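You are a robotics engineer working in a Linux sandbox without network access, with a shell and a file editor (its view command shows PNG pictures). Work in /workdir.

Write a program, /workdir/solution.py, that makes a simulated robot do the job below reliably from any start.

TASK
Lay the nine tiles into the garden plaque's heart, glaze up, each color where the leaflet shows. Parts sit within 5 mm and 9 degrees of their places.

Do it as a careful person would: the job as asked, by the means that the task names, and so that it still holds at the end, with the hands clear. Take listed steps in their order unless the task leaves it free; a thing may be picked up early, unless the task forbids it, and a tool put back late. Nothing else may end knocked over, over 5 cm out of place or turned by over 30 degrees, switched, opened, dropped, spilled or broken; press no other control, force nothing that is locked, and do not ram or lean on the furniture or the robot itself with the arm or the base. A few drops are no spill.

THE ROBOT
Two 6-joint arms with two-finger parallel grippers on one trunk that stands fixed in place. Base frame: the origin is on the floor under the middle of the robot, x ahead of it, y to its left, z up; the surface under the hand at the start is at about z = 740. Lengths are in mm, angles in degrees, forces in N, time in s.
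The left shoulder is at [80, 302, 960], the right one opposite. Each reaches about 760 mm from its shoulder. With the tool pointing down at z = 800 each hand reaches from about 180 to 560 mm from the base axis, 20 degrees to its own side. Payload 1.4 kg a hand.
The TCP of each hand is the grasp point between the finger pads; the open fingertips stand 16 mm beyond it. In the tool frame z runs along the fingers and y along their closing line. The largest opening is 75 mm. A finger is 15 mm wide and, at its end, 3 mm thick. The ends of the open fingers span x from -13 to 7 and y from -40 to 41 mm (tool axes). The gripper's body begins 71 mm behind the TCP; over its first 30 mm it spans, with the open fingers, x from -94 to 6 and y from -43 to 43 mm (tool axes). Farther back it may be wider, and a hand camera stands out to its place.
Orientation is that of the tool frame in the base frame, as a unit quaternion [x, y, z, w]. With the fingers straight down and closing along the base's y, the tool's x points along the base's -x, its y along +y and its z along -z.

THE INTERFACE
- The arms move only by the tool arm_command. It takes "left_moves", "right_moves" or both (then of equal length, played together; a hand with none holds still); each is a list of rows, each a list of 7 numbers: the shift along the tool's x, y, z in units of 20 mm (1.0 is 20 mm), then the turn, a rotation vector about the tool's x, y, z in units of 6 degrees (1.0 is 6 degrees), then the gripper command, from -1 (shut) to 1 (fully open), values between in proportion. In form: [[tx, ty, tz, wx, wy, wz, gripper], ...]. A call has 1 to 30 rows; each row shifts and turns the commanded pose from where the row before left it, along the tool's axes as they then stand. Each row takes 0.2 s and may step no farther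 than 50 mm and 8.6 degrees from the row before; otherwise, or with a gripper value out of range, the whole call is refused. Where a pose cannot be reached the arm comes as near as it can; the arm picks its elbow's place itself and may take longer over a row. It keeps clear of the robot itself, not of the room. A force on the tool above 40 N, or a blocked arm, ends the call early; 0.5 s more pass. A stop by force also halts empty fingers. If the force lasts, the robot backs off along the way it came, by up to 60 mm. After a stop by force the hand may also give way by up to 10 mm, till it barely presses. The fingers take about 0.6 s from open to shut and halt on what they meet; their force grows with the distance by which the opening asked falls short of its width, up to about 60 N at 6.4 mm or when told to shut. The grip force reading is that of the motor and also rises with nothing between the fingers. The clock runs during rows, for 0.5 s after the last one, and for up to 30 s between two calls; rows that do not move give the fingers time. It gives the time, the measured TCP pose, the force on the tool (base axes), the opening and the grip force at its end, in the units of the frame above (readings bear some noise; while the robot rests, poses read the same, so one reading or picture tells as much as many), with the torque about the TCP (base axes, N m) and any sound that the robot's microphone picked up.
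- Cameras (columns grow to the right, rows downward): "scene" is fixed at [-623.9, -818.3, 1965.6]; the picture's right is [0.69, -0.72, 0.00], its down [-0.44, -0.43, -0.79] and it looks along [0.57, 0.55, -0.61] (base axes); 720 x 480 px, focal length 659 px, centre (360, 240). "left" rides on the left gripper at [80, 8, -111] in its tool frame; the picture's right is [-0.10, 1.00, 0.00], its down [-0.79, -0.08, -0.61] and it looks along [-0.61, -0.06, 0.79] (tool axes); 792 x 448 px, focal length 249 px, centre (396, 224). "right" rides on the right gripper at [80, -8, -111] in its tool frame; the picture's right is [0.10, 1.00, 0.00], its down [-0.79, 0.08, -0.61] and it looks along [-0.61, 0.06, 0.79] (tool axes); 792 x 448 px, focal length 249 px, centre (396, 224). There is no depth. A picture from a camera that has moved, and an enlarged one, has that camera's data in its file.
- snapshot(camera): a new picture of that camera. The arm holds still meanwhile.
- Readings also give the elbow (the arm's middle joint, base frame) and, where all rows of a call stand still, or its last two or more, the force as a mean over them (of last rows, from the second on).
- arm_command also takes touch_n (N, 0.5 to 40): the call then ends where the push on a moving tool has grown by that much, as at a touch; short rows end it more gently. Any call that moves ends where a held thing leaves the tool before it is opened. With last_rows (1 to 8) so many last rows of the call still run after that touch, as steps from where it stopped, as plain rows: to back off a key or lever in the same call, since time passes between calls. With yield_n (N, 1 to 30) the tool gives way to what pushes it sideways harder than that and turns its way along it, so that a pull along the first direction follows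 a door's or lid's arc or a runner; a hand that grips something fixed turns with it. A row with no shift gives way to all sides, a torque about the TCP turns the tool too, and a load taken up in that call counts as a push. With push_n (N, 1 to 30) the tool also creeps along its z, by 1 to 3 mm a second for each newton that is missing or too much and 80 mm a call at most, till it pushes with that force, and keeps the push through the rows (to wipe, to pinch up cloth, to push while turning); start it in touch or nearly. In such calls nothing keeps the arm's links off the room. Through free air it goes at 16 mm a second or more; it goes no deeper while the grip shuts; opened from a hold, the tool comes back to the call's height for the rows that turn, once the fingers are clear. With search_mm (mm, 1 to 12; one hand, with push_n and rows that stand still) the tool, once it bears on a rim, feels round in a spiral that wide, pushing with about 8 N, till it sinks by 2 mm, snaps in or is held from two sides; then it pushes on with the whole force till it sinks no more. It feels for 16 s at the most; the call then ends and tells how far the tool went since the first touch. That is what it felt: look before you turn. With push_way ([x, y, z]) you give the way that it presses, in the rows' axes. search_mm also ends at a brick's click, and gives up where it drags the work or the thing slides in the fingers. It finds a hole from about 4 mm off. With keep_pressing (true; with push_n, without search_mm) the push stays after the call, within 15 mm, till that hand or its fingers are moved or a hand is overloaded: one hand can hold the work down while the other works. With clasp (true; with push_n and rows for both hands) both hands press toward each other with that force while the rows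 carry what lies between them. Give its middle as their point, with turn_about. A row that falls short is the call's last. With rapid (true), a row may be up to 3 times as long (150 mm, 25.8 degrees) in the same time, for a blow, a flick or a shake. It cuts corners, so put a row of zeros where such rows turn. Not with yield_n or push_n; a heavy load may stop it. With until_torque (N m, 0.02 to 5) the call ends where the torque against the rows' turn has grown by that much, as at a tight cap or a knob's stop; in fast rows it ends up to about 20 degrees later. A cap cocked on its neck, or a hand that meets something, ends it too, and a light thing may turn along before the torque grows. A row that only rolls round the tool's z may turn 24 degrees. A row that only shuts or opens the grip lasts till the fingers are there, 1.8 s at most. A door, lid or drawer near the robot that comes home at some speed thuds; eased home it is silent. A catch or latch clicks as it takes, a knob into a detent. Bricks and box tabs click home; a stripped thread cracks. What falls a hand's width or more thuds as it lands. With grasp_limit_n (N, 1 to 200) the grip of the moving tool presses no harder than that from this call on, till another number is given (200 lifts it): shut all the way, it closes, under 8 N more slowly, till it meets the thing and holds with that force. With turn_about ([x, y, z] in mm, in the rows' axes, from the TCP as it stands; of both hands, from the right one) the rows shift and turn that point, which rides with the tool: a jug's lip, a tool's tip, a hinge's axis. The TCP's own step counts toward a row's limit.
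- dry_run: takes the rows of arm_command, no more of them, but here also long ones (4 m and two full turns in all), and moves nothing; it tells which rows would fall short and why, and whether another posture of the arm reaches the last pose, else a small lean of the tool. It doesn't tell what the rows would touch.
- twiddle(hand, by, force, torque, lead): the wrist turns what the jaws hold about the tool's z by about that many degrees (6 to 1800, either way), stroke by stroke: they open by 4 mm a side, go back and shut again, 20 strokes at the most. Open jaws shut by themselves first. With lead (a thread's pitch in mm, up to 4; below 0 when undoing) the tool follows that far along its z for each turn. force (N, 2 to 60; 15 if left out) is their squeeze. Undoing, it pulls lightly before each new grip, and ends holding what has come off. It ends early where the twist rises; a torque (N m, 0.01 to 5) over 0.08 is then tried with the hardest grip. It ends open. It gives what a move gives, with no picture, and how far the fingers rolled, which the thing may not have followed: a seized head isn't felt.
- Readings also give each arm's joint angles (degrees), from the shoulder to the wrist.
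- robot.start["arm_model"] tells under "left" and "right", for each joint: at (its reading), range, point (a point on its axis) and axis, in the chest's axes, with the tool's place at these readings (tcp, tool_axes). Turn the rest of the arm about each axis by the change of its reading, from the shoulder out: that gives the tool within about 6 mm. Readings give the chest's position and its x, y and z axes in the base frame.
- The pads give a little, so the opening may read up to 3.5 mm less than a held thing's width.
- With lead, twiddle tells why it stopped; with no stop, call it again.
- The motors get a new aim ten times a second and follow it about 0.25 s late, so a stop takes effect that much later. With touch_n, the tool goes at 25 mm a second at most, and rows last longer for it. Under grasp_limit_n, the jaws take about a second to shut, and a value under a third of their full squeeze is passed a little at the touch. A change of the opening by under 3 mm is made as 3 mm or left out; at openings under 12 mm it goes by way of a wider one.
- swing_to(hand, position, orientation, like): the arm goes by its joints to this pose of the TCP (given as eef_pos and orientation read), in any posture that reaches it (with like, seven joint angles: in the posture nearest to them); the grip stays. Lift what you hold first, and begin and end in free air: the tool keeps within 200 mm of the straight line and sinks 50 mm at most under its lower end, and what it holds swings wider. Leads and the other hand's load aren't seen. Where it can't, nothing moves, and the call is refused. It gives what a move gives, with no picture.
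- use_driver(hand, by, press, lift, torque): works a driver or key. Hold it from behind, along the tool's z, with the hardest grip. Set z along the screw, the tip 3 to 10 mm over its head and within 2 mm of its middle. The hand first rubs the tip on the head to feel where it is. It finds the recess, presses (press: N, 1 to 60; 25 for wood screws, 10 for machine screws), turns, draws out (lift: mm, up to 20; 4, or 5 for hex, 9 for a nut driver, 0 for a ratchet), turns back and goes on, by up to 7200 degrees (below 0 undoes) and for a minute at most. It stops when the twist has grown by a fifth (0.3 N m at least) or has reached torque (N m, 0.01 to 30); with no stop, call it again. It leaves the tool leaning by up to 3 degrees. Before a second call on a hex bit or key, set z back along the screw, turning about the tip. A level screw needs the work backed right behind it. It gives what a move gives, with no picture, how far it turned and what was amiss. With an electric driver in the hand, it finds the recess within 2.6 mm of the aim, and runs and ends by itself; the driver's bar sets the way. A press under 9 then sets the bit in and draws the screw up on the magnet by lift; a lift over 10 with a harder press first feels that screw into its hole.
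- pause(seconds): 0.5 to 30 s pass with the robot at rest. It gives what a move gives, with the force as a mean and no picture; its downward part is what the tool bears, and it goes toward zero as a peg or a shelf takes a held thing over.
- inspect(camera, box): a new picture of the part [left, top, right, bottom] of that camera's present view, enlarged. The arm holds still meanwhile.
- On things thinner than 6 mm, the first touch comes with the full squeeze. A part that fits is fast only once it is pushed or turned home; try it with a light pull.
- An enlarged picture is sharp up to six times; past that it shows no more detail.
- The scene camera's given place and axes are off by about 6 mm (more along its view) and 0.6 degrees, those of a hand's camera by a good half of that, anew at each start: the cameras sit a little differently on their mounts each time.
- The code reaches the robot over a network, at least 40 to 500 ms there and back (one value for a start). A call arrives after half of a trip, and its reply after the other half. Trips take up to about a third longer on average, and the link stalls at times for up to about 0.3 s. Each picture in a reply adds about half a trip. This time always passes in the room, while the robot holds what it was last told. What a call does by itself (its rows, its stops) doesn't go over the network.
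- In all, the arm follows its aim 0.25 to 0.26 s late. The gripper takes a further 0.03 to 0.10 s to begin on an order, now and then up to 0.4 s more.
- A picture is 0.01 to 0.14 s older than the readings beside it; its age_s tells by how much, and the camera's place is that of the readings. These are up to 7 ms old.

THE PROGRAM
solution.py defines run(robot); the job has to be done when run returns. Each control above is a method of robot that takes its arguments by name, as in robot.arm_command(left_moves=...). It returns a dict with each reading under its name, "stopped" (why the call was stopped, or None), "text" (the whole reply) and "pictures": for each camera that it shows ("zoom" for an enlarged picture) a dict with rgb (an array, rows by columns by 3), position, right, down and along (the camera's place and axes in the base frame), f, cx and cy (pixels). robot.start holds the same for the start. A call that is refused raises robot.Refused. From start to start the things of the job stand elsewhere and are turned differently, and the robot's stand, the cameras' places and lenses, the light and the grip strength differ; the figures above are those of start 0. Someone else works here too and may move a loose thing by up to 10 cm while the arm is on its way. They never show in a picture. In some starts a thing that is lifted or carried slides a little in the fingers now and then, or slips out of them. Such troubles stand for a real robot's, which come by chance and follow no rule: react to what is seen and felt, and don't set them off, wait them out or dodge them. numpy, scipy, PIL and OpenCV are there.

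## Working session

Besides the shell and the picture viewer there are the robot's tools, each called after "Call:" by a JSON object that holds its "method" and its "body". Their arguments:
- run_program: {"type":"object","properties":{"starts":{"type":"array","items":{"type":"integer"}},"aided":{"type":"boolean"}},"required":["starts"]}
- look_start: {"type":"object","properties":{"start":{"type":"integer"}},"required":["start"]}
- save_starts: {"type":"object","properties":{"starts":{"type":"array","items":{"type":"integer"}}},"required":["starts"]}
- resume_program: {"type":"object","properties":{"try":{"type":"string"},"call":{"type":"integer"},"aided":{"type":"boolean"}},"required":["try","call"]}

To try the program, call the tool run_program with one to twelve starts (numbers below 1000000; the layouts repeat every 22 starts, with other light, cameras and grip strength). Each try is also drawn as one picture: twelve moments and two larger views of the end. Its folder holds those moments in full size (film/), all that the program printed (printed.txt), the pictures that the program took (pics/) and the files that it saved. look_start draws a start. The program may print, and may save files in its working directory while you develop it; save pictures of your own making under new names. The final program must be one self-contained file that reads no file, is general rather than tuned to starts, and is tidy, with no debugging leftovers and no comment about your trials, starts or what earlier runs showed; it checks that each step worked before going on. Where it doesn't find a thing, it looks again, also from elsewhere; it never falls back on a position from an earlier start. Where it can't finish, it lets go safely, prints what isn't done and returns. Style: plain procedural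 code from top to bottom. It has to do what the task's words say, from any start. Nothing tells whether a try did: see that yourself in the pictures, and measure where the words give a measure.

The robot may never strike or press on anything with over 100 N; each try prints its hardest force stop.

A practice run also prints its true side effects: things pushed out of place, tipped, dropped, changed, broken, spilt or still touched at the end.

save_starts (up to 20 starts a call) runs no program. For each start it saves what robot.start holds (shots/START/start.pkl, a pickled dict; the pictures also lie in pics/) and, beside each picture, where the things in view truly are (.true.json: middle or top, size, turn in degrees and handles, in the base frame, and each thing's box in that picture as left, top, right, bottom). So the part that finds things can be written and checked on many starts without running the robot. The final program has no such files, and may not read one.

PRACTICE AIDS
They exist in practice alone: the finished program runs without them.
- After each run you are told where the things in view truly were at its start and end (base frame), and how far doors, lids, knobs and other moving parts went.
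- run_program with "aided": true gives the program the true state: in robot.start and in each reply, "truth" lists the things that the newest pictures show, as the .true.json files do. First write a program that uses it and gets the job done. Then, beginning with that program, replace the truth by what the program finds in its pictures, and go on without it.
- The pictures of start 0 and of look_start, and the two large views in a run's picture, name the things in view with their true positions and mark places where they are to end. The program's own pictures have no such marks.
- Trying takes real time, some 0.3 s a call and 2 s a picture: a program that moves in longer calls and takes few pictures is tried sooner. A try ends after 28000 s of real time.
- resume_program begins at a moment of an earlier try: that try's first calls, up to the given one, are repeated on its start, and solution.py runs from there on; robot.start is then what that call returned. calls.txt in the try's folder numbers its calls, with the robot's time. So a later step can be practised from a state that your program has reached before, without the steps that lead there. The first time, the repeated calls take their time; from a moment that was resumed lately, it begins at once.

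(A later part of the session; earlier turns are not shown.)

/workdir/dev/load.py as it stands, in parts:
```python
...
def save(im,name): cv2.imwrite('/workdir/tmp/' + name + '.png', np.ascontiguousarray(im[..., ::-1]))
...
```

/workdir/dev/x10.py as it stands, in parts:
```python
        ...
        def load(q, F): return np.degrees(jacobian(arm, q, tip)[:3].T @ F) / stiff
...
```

View /workdir/tmp/a.png

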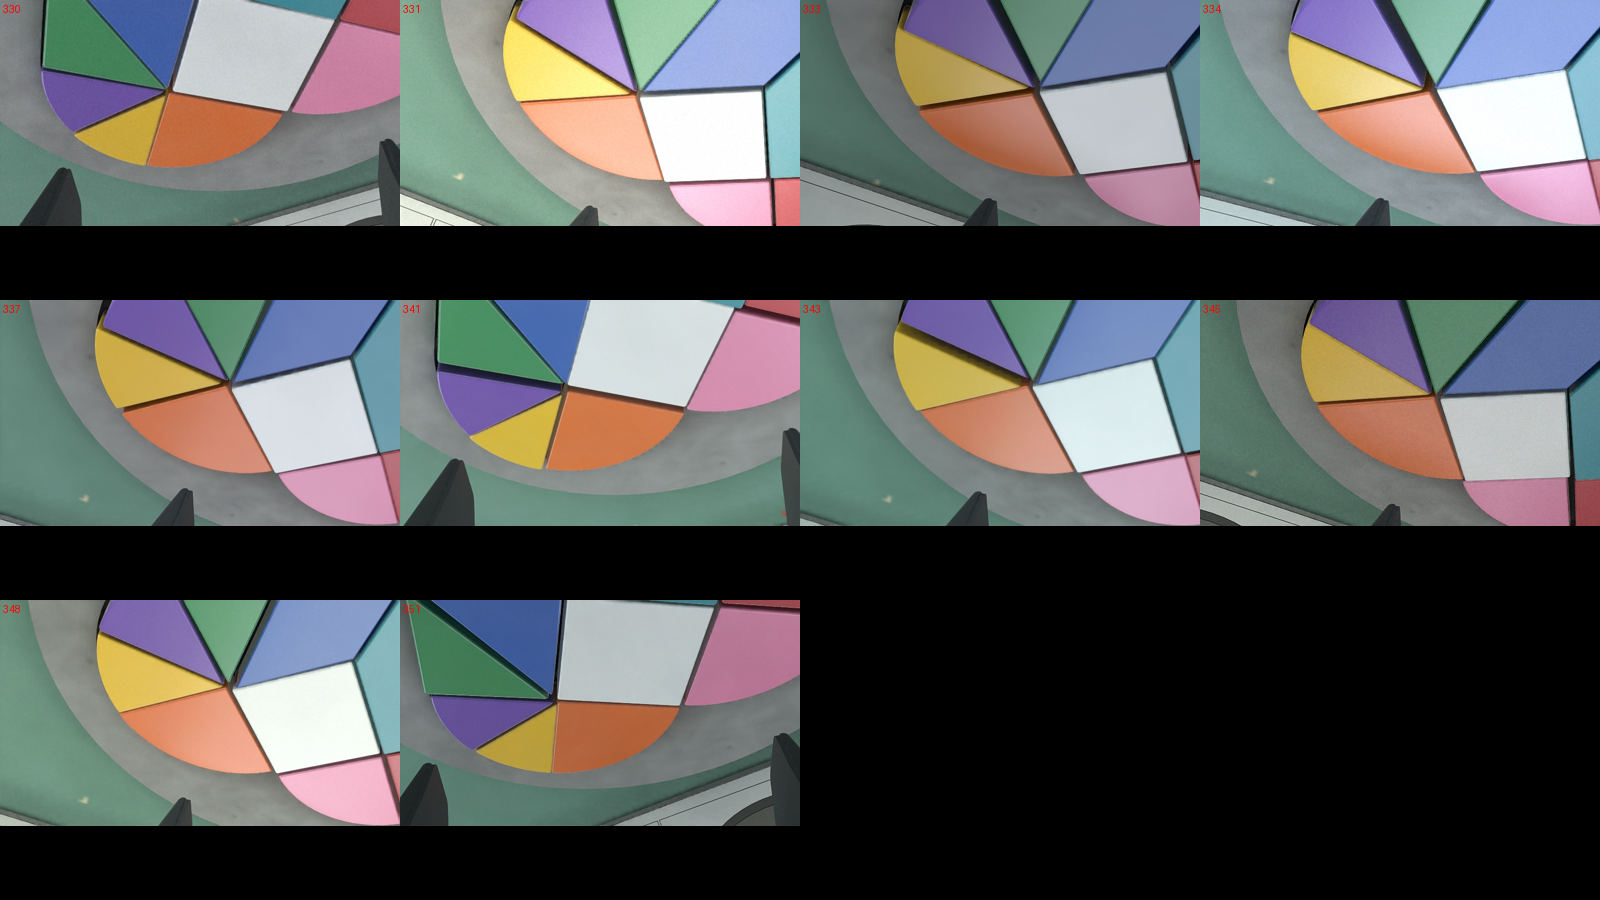

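```bash
cd /workdir && cat > dev/t59.py <<'EOF'
import sys,glob,re,json,numpy as np,cv2
from PIL import Image, ImageDraw
run=sys.argv[1]
dirs=sorted(glob.glob(f'runs/{run}_start*'))
py={0:100,1:0,2:-100,3:-50,4:-50,5:50,6:100,7:-100,8:50,9:-100,10:-100,11:100,12:0,13:-100,14:0,15:0,16:-100,17:-50,18:-100,19:-100,20:-100,21:0}
W,H=360,240
sheet=Image.new('RGB',(5*W,H*((len(dirs)+4)//5)))
for i,d in enumerate(dirs):
    s=int(d.split('start')[1]); L=s%22
    c=np.array([565 if L in(3,4) else 515,py[L],767.])
    fs=sorted(glob.glob(d+'/pics/*.png'),key=lambda f:int(f.split('/')[-1].split('_')[0]))
    best=None
    for f in fs[::-1][:40]:
        j=json.load(open(f[:-4]+'.json'))
        im=Image.open(f)
        def proj(p):
            v=p-np.array(j['position']); z=v@np.array(j['along'])
            return np.array([j['cx']+j['f']*v@np.array(j['right'])/z, j['cy']+j['f']*v@np.array(j['down'])/z])
        ps=[proj(c+np.array([a,b,0])) for a,b in((20,76),(-36,20),(10,85))]
        if all(20<p[0]<im.size[0]-20 and 20<p[1]<im.size[1]-20 for p in ps):
            best=f;break
    im=Image.open(best or fs[-1]).convert('RGB'); im.thumbnail((W,H))
    sheet.paste(im,((i%5)*W,(i//5)*H))
    ImageDraw.Draw(sheet).text(((i%5)*W+3,(i//5)*H+3),f'{s} {best and best.split("/")[-1]} of {fs[-1].split("/")[-1]}',fill='red')
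sheet.save('tmp/a.png')
EOF
cat runs/048_start330/pics/651_zoom.json; python3 dev/t59.py 048
```

```text
{"position": [380.3, 167.1, 959.1], "right": [0.4461, 0.8947, 0.0248], "down": [0.5128, -0.2783, 0.8121], "along": [0.7335, -0.3495, -0.583], "f": 1247.7, "cx": 461.2, "cy": 437.0, "age_s": 0.046}
```

View /workdir/tmp/a.png

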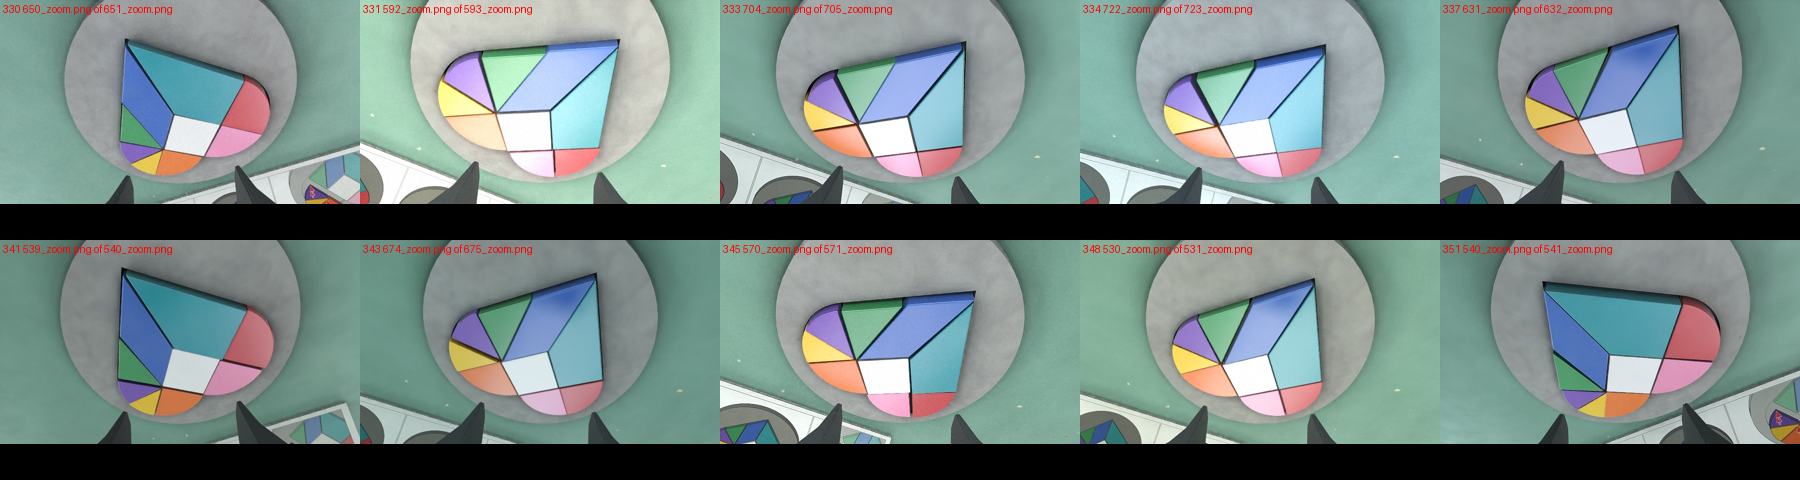

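```bash
cd /workdir && cat dev/t55.py; ls shots | tr '\n' ' '; ls shots/1 shots/1/pics; python3 -c "
import json;d=json.load(open('shots/1/pics/000_scene.true.json'));print(json.dumps(d)[:1800])"
```

```text
import cv2,glob,json,numpy as np
ims=[]
for d in sorted(glob.glob('/workdir/shots/*'),key=lambda d:int(d.split('/')[-1])):
    im=cv2.imread(d+'/pics/000_scene.png'); j=json.load(open(d+'/pics/000_scene.json')); T={}
    for c in('scene','left','right'):
        for t in json.load(open(d+f'/pics/000_{c}.true.json'))['things']: T[t['name']]=t
    y=T['garden plaque']['middle'][1] if 'garden plaque' in T else T['purple candle jar']['middle'][1]+530 if 'purple candle jar' in T else 0
    p=np.array([800,y,873.])-j['position']; u=j['f']*np.array([p@j['right'],p@j['down']])/(p@j['along'])+(j['cx'],j['cy'])
    c=cv2.warpAffine(im,np.array([[1.3,0,150-1.3*u[0]],[0,1.3,150-1.3*u[1]]]),(300,300),flags=cv2.INTER_CUBIC); cv2.putText(c,d.split('/')[-1],(4,20),0,.7,(0,0,255),2); ims.append(c)
ims+=[ims[0]*0]*(-len(ims)%6)
cv2.imwrite('/workdir/tmp/a.png',np.vstack([np.hstack(ims[i:i+6]) for i in range(0,len(ims),6)]))
0 1 10 11 12 13 14 15 16 17 18 19 2 20 21 25 3 35 39 4 47 5 57 6 69 7 8 9 91 shots/1:
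pics
start.pkl

shots/1/pics:
000_left.json
000_left.png
000_left.true.json
000_right.json
000_right.png
000_right.true.json
000_scene.json
000_scene.png
000_scene.true.json
{"time_s": 0.0, "things": [{"name": "teal mosaic tile", "centre": [458.0, 222.0, 747.0], "size": [52.0, 105.0, 15.0], "yaw": -165.0, "tilt": 0, "foot_top_z": [740.0, 755.0], "box": [320, 221, 346, 248]}, {"name": "orange mosaic tile", "centre": [585.0, 304.0, 747.0], "size": [52.0, 52.0, 15.0], "yaw": -124.0, "tilt": 0, "foot_top_z": [740.0, 755.0]}, {"name": "green mosaic tile", "centre": [552.0, 171.0, 747.0], "size": [51.0, 51.0, 15.0], "yaw": -132.0, "tilt": 0, "foot_top_z": [740.0, 755.0], "box": [362, 226, 383, 242]}, {"name": "yellow mosaic tile", "centre": [634.0, 167.0, 747.0], "size": [50.0, 36.0, 15.0], "yaw": -161.0, "tilt": 0, "foot_top_z": [740.0, 755.0], "box": [398, 222, 419, 234]}, {"name": "pink mosaic tile", "centre": [369.0, 264.0, 747.0], "size": [52.0, 52.0, 15.0], "yaw": 166.0, "tilt": 0, "foot_top_z": [740.0, 755.0], "box": [273, 223, 299, 240]}, {"name": "blue mosaic tile", "centre": [287.0, -51.0, 747.0], "size": [103.0, 52.0, 15.0], "yaw": 82.0, "tilt": 0, "foot_top_z": [740.0, 755.0], "box": [289, 304, 330, 336]}, {"name": "red mosaic tile", "centre": [603.0, -331.0, 747.0], "size": [52.0, 52.0, 15.0], "yaw": -76.0, "tilt": 0, "foot_top_z": [740.0, 755.0], "box": [515, 350, 557, 375]}, {"name": "purple mosaic tile", "centre": [388.0, -213.0, 747.0], "size": [36.0, 50.0, 15.0], "yaw": -3.0, "tilt": 0, "foot_top_z": [740.0, 755.0], "box": [383, 347, 409, 370]}, {"name": "white mosaic tile", "centre": [495.0, -229.0, 747.0], "size": [52.0, 52.0, 15.0], "yaw": -11.0, "tilt": 0, "foot_top_z": [740.0, 755.0], "box": [434, 328, 472, 357]}, {"name": "garden plaque", "centre": [515.0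, 0.0, 749.0], "size": [238.0, 238.0, 18.0], "yaw": -90.0, "tilt": 0, "foot_top_z": [740.0, 758.0], "box": [341, 240, 457, 314]}]}
```

Call:
{"method": "run_program", "body": {"starts": [354,357,358,360,361,362,364,366,368,371]}}

```text
start 354: the program ran to its end; ended at 1181 s after 554 calls; force stops 0; side effects: none; picture: runs/049_start354/film.png
truly, at the start (base frame, mm): teal mosaic tile middle [530.0, 76.0, 747.0], turned -105.0 degrees; orange mosaic tile middle [329.0, 172.0, 747.0], turned 168.0 degrees; green mosaic tile middle [646.0, 65.0, 747.0], turned -9.0 degrees; yellow mosaic tile middle [581.0, 252.0, 747.0], turned -36.0 degrees; pink mosaic tile middle [492.0, 181.0, 747.0], turned 70.0 degrees; blue mosaic tile middle [280.0, -222.0, 747.0], turned 119.0 degrees; red mosaic tile middle [405.0, -327.0, 747.0], turned 36.0 degrees; purple mosaic tile middle [248.0, -359.0, 747.0], turned 67.0 degrees; white mosaic tile middle [545.0, -294.0, 747.0], turned 23.0 degrees; garden plaque middle [515.0, -100.0, 749.0], turned -90.0 degrees
truly, at the end (base frame, mm): teal mosaic tile middle [479.0, -81.0, 760.0], turned -45.0 degrees; orange mosaic tile middle [573.0, -138.0, 760.0], turned -44.0 degrees; green mosaic tile middle [496.0, -139.0, 760.0], turned -45.0 degrees; yellow mosaic tile middle [543.0, -170.0, 760.0], turned -45.0 degrees; pink mosaic tile middle [573.0, -62.0, 760.0], turned -46.0 degrees; blue mosaic tile middle [479.0, -118.0, 760.0], turned 135.0 degrees; red mosaic tile middle [535.0, -24.0, 760.0], turned -45.0 degrees; purple mosaic tile middle [528.0, -169.0, 760.0], turned -44.0 degrees; white mosaic tile middle [535.0, -100.0, 760.0], turned 135.0 degrees; purple candle jar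 middle [515.0, -630.0, 771.0], turned -90.0 degrees; green candle jar middle [465.0, -715.0, 771.0], turned -90.0 degrees; blue candle jar middle [560.0, -715.0, 771.0], turned -90.0 degrees
Setback: the blue tile is not where it was seen.
Setback: right arm: stopped in row 18 (right hand): the held thing left the tool.
All nine tiles lie in their places.

start 357: the program ran to its end; ended at 1065 s after 515 calls; force stops 0; side effects: none; picture: runs/049_start357/film.png
truly, at the start (base frame, mm): teal mosaic tile middle [619.0, 323.0, 747.0], turned 44.0 degrees; orange mosaic tile middle [499.0, 406.0, 747.0], turned 145.0 degrees; green mosaic tile middle [341.0, 250.0, 747.0], turned -69.0 degrees; yellow mosaic tile middle [344.0, 174.0, 747.0], turned -13.0 degrees; pink mosaic tile middle [360.0, 504.0, 747.0], turned 157.0 degrees; blue mosaic tile middle [483.0, -116.0, 747.0], turned -179.0 degrees; red mosaic tile middle [528.0, -310.0, 747.0], turned 84.0 degrees; purple mosaic tile middle [362.0, -114.0, 747.0], turned 169.0 degrees; white mosaic tile middle [637.0, -167.0, 747.0], turned -44.0 degrees; green candle jar middle [465.0, -565.0, 771.0], turned -90.0 degrees; purple candle jar middle [515.0, -480.0, 771.0], turned -90.0 degrees; blue candle jar middle [560.0, -565.0, 771.0], turned -90.0 degrees; garden plaque middle [515.0, 50.0, 749.0], turned -90.0 degrees; wick bar middle [575.0, -650.0, 748.0], turned 2.0 degrees
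truly, at the end (base frame, mm): teal mosaic tile middle [479.0, 69.0, 760.0], turned -45.0 degrees; orange mosaic tile middle [571.0, 12.0, 760.0], turned -45.0 degrees; green mosaic tile middle [497.0, 11.0, 760.0], turned -44.0 degrees; yellow mosaic tile middle [541.0, -20.0, 760.0], turned -46.0 degrees; pink mosaic tile middle [572.0, 89.0, 760.0], turned -45.0 degrees; blue mosaic tile middle [478.0, 32.0, 760.0], turned 135.0 degrees; red mosaic tile middle [535.0, 125.0, 760.0], turned -46.0 degrees; purple mosaic tile middle [530.0, -21.0, 760.0], turned -45.0 degrees; white mosaic tile middle [535.0, 49.0, 760.0], turned -45.0 degrees; green candle jar middle [465.0, -565.0, 771.0], turned -90.0 degrees; purple candle jar middle [515.0, -480.0, 771.0], turned -90.0 degrees; blue candle jar middle [560.0, -565.0, 771.0], turned -90.0 degrees; wick bar middle [575.0, -650.0, 748.0], turned 2.0 degrees; wick bar middle [580.0, -698.0, 748.0], turned -1.0 degrees; wick bar middle [575.0, -746.0, 748.0], turned 1.0 degrees
All nine tiles lie in their places.

start 358: the program ran to its end; ended at 1151 s after 607 calls; force stops 0; side effects: none; picture: runs/049_start358/film.png
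truly, at the start (base frame, mm): teal mosaic tile middle [337.0, 279.0, 747.0], turned -78.0 degrees; orange mosaic tile middle [640.0, 537.0, 747.0], turned 39.0 degrees; green mosaic tile middle [569.0, 353.0, 747.0], turned 96.0 degrees; yellow mosaic tile middle [700.0, 442.0, 747.0], turned -159.0 degrees; pink mosaic tile middle [446.0, 554.0, 747.0], turned 50.0 degrees; blue mosaic tile middle [554.0, -79.0, 747.0], turned -173.0 degrees; red mosaic tile middle [305.0, -201.0, 747.0], turned 88.0 degrees; purple mosaic tile middle [441.0, -223.0, 747.0], turned -133.0 degrees; white mosaic tile middle [590.0, -162.0, 747.0], turned 148.0 degrees; green candle jar middle [465.0, -515.0, 771.0], turned -90.0 degrees; purple candle jar middle [515.0, -430.0, 771.0], turned -90.0 degrees; blue candle jar middle [560.0, -515.0, 771.0], turned -90.0 degrees; garden plaque middle [515.0, 100.0, 749.0], turned -90.0 degrees; wick bar middle [575.0, -600.0, 748.0], turned 2.0 degrees; wick bar middle [580.0, -648.0, 748.0], turned -1.0 degrees
truly, at the end (base frame, mm): teal mosaic tile middle [479.0, 119.0, 760.0], turned -44.0 degrees; orange mosaic tile middle [573.0, 61.0, 760.0], turned -47.0 degrees; green mosaic tile middle [496.0, 62.0, 760.0], turned -45.0 degrees; yellow mosaic tile middle [541.0, 28.0, 760.0], turned -47.0 degrees; pink mosaic tile middle [572.0, 138.0, 760.0], turned -46.0 degrees; blue mosaic tile middle [479.0, 81.0, 760.0], turned 135.0 degrees; red mosaic tile middle [535.0, 175.0, 760.0], turned -45.0 degrees; purple mosaic tile middle [527.0, 30.0, 760.0], turned -45.0 degrees; white mosaic tile middle [534.0, 99.0, 760.0], turned -135.0 degrees; green candle jar middle [465.0, -515.0, 771.0], turned -90.0 degrees; purple candle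 jar middle [515.0, -430.0, 771.0], turned -90.0 degrees; blue candle jar middle [560.0, -515.0, 771.0], turned -90.0 degrees; wick bar middle [575.0, -600.0, 748.0], turned 2.0 degrees; wick bar middle [580.0, -648.0, 748.0], turned -1.0 degrees; wick bar middle [575.0, -696.0, 748.0], turned 1.0 degrees; wick bar middle [580.0, -744.0, 748.0], turned -2.0 degrees
Setback: the fingers did not close on the green tile.
Setback: left arm: stopped in row 7 (left hand): the held thing left the tool.
All nine tiles lie in their places.

start 360: the program ran to its end; ended at 945 s after 500 calls; force stops 0; side effects: none; picture: runs/049_start360/film.png
truly, at the start (base frame, mm): teal mosaic tile middle [312.0, 127.0, 747.0], turned 68.0 degrees; orange mosaic tile middle [405.0, 398.0, 747.0], turned -58.0 degrees; green mosaic tile middle [546.0, 240.0, 747.0], turned -54.0 degrees; yellow mosaic tile middle [558.0, 341.0, 747.0], turned 176.0 degrees; pink mosaic tile middle [456.0, 262.0, 747.0], turned 15.0 degrees; blue mosaic tile middle [482.0, -174.0, 747.0], turned -83.0 degrees; red mosaic tile middle [302.0, -179.0, 747.0], turned -149.0 degrees; purple mosaic tile middle [473.0, -322.0, 747.0], turned -53.0 degrees; white mosaic tile middle [620.0, -173.0, 747.0], turned 140.0 degrees; green candle jar middle [465.0, -565.0, 771.0], turned -90.0 degrees; purple candle jar middle [515.0, -480.0, 771.0], turned -90.0 degrees; blue candle jar middle [560.0, -565.0, 771.0], turned -90.0 degrees; wick bar middle [580.0, -698.0, 748.0], turned -1.0 degrees
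truly, at the end (base frame, mm): teal mosaic tile middle [479.0, 69.0, 760.0], turned -45.0 degrees; orange mosaic tile middle [572.0, 11.0, 760.0], turned -45.0 degrees; green mosaic tile middle [497.0, 13.0, 760.0], turned -46.0 degrees; yellow mosaic tile middle [540.0, -19.0, 760.0], turned -45.0 degrees; pink mosaic tile middle [571.0, 86.0, 760.0], turned -45.0 degrees; blue mosaic tile middle [479.0, 31.0, 760.0], turned -45.0 degrees; red mosaic tile middle [535.0, 127.0, 760.0], turned -46.0 degrees; purple mosaic tile middle [526.0, -20.0, 760.0], turned -47.0 degrees; white mosaic tile middle [534.0, 50.0, 760.0], turned 135.0 degrees; green candle jar middle [465.0, -565.0, 771.0], turned -90.0 degrees; purple candle jar middle [515.0, -480.0, 771.0], turned -90.0 degrees; blue candle jar middle [560.0, -565.0, 771.0], turned -90.0 degrees; wick bar middle [575.0, -650.0, 748.0], turned 2.0 degrees; wick bar middle [580.0, -698.0, 748.0], turned -1.0 degrees; wick bar middle [575.0, -746.0, 748.0], turned 1.0 degrees
All nine tiles lie in their places.

start 361: the program ran to its end; ended at 1341 s after 567 calls; force stops 0; side effects: none; picture: runs/049_start361/film.png
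truly, at the start (base frame, mm): teal mosaic tile middle [286.0, -42.0, 747.0], turned 166.0 degrees; orange mosaic tile middle [395.0, 146.0, 747.0], turned 53.0 degrees; green mosaic tile middle [560.0, 171.0, 747.0], turned -50.0 degrees; yellow mosaic tile middle [609.0, 256.0, 747.0], turned -80.0 degrees; pink mosaic tile middle [467.0, 249.0, 747.0], turned -81.0 degrees; blue mosaic tile middle [382.0, -288.0, 747.0], turned -30.0 degrees; red mosaic tile middle [567.0, -364.0, 747.0], turned -57.0 degrees; purple mosaic tile middle [708.0, -430.0, 747.0], turned -40.0 degrees; white mosaic tile middle [698.0, -328.0, 747.0], turned 177.0 degrees; garden plaque middle [515.0, -100.0, 749.0], turned -90.0 degrees; leaflet middle [747.0, -36.0, 873.0], turned -90.0 degrees
truly, at the end (base frame, mm): teal mosaic tile middle [191.0, -63.0, 747.0], turned 175.0 degrees; orange mosaic tile middle [570.0, -138.0, 760.0], turned -45.0 degrees; green mosaic tile middle [496.0, -138.0, 760.0], turned -45.0 degrees; yellow mosaic tile middle [540.0, -170.0, 760.0], turned -45.0 degrees; pink mosaic tile middle [571.0, -61.0, 760.0], turned -45.0 degrees; blue mosaic tile middle [477.0, -118.0, 760.0], turned -46.0 degrees; red mosaic tile middle [534.0, -25.0, 760.0], turned -45.0 degrees; purple mosaic tile middle [529.0, -171.0, 760.0], turned -45.0 degrees; white mosaic tile middle [534.0, -99.0, 760.0], turned 135.0 degrees; purple candle jar middle [515.0, -630.0, 771.0], turned -90.0 degrees; blue candle jar middle [560.0, -715.0, 771.0], turned -90.0 degrees
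Setback: the teal tile is not where it was seen.
Setback: left arm: out of reach.
Setback: the teal tile is not where it was seen.
Not done: these tiles are not in their places: teal.

start 362: the program ran to its end; ended at 975 s after 463 calls; force stops 0; side effects: none; picture: runs/049_start362/film.png
truly, at the start (base frame, mm): teal mosaic tile middle [390.0, 77.0, 747.0], turned -95.0 degrees; orange mosaic tile middle [421.0, 197.0, 747.0], turned 173.0 degrees; green mosaic tile middle [622.0, 102.0, 747.0], turned -87.0 degrees; yellow mosaic tile middle [352.0, -148.0, 747.0], turned -140.0 degrees; pink mosaic tile middle [457.0, 276.0, 747.0], turned -25.0 degrees; blue mosaic tile middle [503.0, -373.0, 747.0], turned -12.0 degrees; red mosaic tile middle [392.0, -505.0, 747.0], turned 157.0 degrees; purple mosaic tile middle [560.0, -288.0, 747.0], turned -163.0 degrees; white mosaic tile middle [516.0, -525.0, 747.0], turned -34.0 degrees; garden plaque middle [515.0, -100.0, 749.0], turned -90.0 degrees
truly, at the end (base frame, mm): teal mosaic tile middle [479.0, -81.0, 760.0], turned -46.0 degrees; orange mosaic tile middle [572.0, -138.0, 760.0], turned -44.0 degrees; green mosaic tile middle [497.0, -139.0, 760.0], turned -45.0 degrees; yellow mosaic tile middle [539.0, -170.0, 760.0], turned -45.0 degrees; pink mosaic tile middle [572.0, -62.0, 760.0], turned -45.0 degrees; blue mosaic tile middle [478.0, -119.0, 760.0], turned -46.0 degrees; red mosaic tile middle [534.0, -23.0, 760.0], turned -45.0 degrees; purple mosaic tile middle [529.0, -170.0, 760.0], turned -45.0 degrees; white mosaic tile middle [535.0, -101.0, 760.0], turned 45.0 degrees; purple candle jar middle [515.0, -630.0, 771.0], turned -90.0 degrees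; green candle jar middle [465.0, -715.0, 771.0], turned -90.0 degrees; blue candle jar middle [560.0, -715.0, 771.0], turned -90.0 degrees; wick bar middle [575.0, -800.0, 748.0], turned 2.0 degrees
All nine tiles lie in their places.

start 364: the program ran to its end; ended at 1037 s after 528 calls; force stops 0; side effects: none; picture: runs/049_start364/film.png
truly, at the start (base frame, mm): teal mosaic tile middle [373.0, 183.0, 747.0], turned -91.0 degrees; orange mosaic tile middle [415.0, 297.0, 747.0], turned 142.0 degrees; green mosaic tile middle [650.0, 214.0, 747.0], turned 179.0 degrees; yellow mosaic tile middle [363.0, 492.0, 747.0], turned -155.0 degrees; pink mosaic tile middle [514.0, 411.0, 747.0], turned 79.0 degrees; blue mosaic tile middle [318.0, -154.0, 747.0], turned -61.0 degrees; red mosaic tile middle [553.0, -344.0, 747.0], turned 126.0 degrees; purple mosaic tile middle [651.0, -246.0, 747.0], turned -137.0 degrees; white mosaic tile middle [558.0, -213.0, 747.0], turned -6.0 degrees; green candle jar middle [465.0, -615.0, 771.0], turned -90.0 degrees; purple candle jar middle [515.0, -530.0, 771.0], turned -90.0 degrees; blue candle jar middle [560.0, -615.0, 771.0], turned -90.0 degrees; wick bar middle [575.0, -700.0, 748.0], turned 2.0 degrees
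truly, at the end (base frame, mm): teal mosaic tile middle [478.0, 19.0, 760.0], turned -45.0 degrees; orange mosaic tile middle [570.0, -37.0, 760.0], turned -45.0 degrees; green mosaic tile middle [498.0, -38.0, 760.0], turned -46.0 degrees; yellow mosaic tile middle [542.0, -70.0, 760.0], turned -45.0 degrees; pink mosaic tile middle [572.0, 38.0, 760.0], turned -46.0 degrees; blue mosaic tile middle [479.0, -20.0, 760.0], turned -45.0 degrees; red mosaic tile middle [534.0, 76.0, 760.0], turned -44.0 degrees; purple mosaic tile middle [529.0, -70.0, 760.0], turned -45.0 degrees; white mosaic tile middle [534.0, 0.0, 760.0], turned 45.0 degrees; green candle jar middle [465.0, -615.0, 771.0], turned -90.0 degrees; purple candle jar middle [515.0, -530.0, 771.0], turned -90.0 degrees; blue candle jar middle [560.0, -615.0, 771.0], turned -90.0 degrees; wick bar middle [575.0, -700.0, 748.0], turned 2.0 degrees; wick bar middle [580.0, -748.0, 748.0], turned -1.0 degrees
All nine tiles lie in their places.

start 366: the program ran to its end; ended at 1064 s after 530 calls; force stops 0; side effects: none; picture: runs/049_start366/film.png
truly, at the start (base frame, mm): teal mosaic tile middle [318.0, 93.0, 747.0], turned -68.0 degrees; orange mosaic tile middle [401.0, 196.0, 747.0], turned 122.0 degrees; green mosaic tile middle [626.0, 168.0, 747.0], turned -117.0 degrees; yellow mosaic tile middle [514.0, 279.0, 747.0], turned 173.0 degrees; pink mosaic tile middle [449.0, 357.0, 747.0], turned 107.0 degrees; blue mosaic tile middle [514.0, -210.0, 747.0], turned 66.0 degrees; red mosaic tile middle [358.0, -264.0, 747.0], turned -59.0 degrees; purple mosaic tile middle [520.0, -366.0, 747.0], turned 179.0 degrees; white mosaic tile middle [661.0, -321.0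, 747.0], turned -85.0 degrees; green candle jar middle [465.0, -615.0, 771.0], turned -90.0 degrees; garden plaque middle [515.0, 0.0, 749.0], turned -90.0 degrees; purple candle jar middle [515.0, -530.0, 771.0], turned -90.0 degrees; blue candle jar middle [560.0, -615.0, 771.0], turned -90.0 degrees; wick bar middle [575.0, -700.0, 748.0], turned 2.0 degrees
truly, at the end (base frame, mm): teal mosaic tile middle [479.0, 21.0, 760.0], turned -44.0 degrees; orange mosaic tile middle [571.0, -35.0, 760.0], turned -43.0 degrees; green mosaic tile middle [496.0, -39.0, 760.0], turned -45.0 degrees; yellow mosaic tile middle [543.0, -69.0, 760.0], turned -44.0 degrees; pink mosaic tile middle [570.0, 38.0, 760.0], turned -45.0 degrees; blue mosaic tile middle [478.0, -18.0, 760.0], turned 135.0 degrees; red mosaic tile middle [535.0, 77.0, 760.0], turned -45.0 degrees; purple mosaic tile middle [531.0, -71.0, 760.0], turned -46.0 degrees; white mosaic tile middle [533.0, 1.0, 760.0], turned -44.0 degrees; green candle jar middle [465.0, -615.0, 771.0], turned -90.0 degrees; purple candle jar middle [515.0, -530.0, 771.0], turned -90.0 degrees; blue candle jar middle [560.0, -615.0, 771.0], turned -90.0 degrees; wick bar middle [575.0, -700.0, 748.0], turned 2.0 degrees; wick bar middle [580.0, -748.0, 748.0], turned -1.0 degrees; wick bar middle [575.0, -796.0, 748.0], turned 1.0 degrees
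All nine tiles lie in their places.

start 368: the program ran to its end; ended at 1372 s after 602 calls; force stops 0; side effects: none; picture: runs/049_start368/film.png
truly, at the start (base frame, mm): teal mosaic tile middle [532.0, 73.0, 747.0], turned 80.0 degrees; orange mosaic tile middle [346.0, 278.0, 747.0], turned -10.0 degrees; green mosaic tile middle [650.0, 82.0, 747.0], turned 54.0 degrees; yellow mosaic tile middle [340.0, -22.0, 747.0], turned -51.0 degrees; pink mosaic tile middle [441.0, 373.0, 747.0], turned 101.0 degrees; blue mosaic tile middle [322.0, -237.0, 747.0], turned -47.0 degrees; red mosaic tile middle [649.0, -366.0, 747.0], turned -144.0 degrees; purple mosaic tile middle [383.0, -407.0, 747.0], turned 126.0 degrees; white mosaic tile middle [486.0, -420.0, 747.0], turned 164.0 degrees; garden plaque middle [515.0, -100.0, 749.0], turned -90.0 degrees; purple candle jar middle [515.0, -630.0, 771.0], turned -90.0 degrees; green candle jar middle [465.0, -715.0, 771.0], turned -90.0 degrees
truly, at the end (base frame, mm): teal mosaic tile middle [479.0, -81.0, 760.0], turned -45.0 degrees; orange mosaic tile middle [573.0, -137.0, 760.0], turned -44.0 degrees; green mosaic tile middle [497.0, -138.0, 760.0], turned -45.0 degrees; yellow mosaic tile middle [542.0, -171.0, 760.0], turned -45.0 degrees; pink mosaic tile middle [571.0, -62.0, 760.0], turned -45.0 degrees; blue mosaic tile middle [479.0, -120.0, 760.0], turned -45.0 degrees; red mosaic tile middle [534.0, -25.0, 760.0], turned -45.0 degrees; purple mosaic tile middle [530.0, -171.0, 760.0], turned -45.0 degrees; white mosaic tile middle [535.0, -101.0, 760.0], turned -135.0 degrees; purple candle jar middle [515.0, -630.0, 771.0], turned -90.0 degrees; green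 candle jar middle [465.0, -715.0, 771.0], turned -90.0 degrees; blue candle jar middle [560.0, -715.0, 771.0], turned -90.0 degrees
Setback: the green tile is not where it was seen.
All nine tiles lie in their places.

start 371: the program ran to its end; ended at 1231 s after 640 calls; force stops 0; side effects: none; picture: runs/049_start371/film.png
truly, at the start (base frame, mm): teal mosaic tile middle [449.0, 183.0, 747.0], turned 113.0 degrees; orange mosaic tile middle [453.0, 278.0, 747.0], turned 92.0 degrees; green mosaic tile middle [598.0, 99.0, 747.0], turned 177.0 degrees; yellow mosaic tile middle [648.0, 206.0, 747.0], turned 176.0 degrees; pink mosaic tile middle [407.0, 392.0, 747.0], turned 148.0 degrees; blue mosaic tile middle [417.0, -292.0, 747.0], turned 173.0 degrees; red mosaic tile middle [580.0, -280.0, 747.0], turned 176.0 degrees; purple mosaic tile middle [540.0, -372.0, 747.0], turned 85.0 degrees; white mosaic tile middle [351.0, -454.0, 747.0], turned 58.0 degrees; garden plaque middle [515.0, -100.0, 749.0], turned -90.0 degrees
truly, at the end (base frame, mm): teal mosaic tile middle [478.0, -81.0, 760.0], turned -44.0 degrees; orange mosaic tile middle [573.0, -138.0, 760.0], turned -45.0 degrees; green mosaic tile middle [496.0, -138.0, 760.0], turned -45.0 degrees; yellow mosaic tile middle [539.0, -170.0, 760.0], turned -44.0 degrees; pink mosaic tile middle [572.0, -62.0, 760.0], turned -44.0 degrees; blue mosaic tile middle [478.0, -119.0, 760.0], turned 135.0 degrees; red mosaic tile middle [533.0, -24.0, 760.0], turned -45.0 degrees; purple mosaic tile middle [528.0, -168.0, 760.0], turned -43.0 degrees; white mosaic tile middle [534.0, -101.0, 760.0], turned 135.0 degrees; purple candle jar middle [515.0, -630.0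, 771.0], turned -90.0 degrees; green candle jar middle [465.0, -715.0, 771.0], turned -90.0 degrees; blue candle jar middle [560.0, -715.0, 771.0], turned -90.0 degrees
Setback: the blue tile is not where it was seen.
All nine tiles lie in their places.
```

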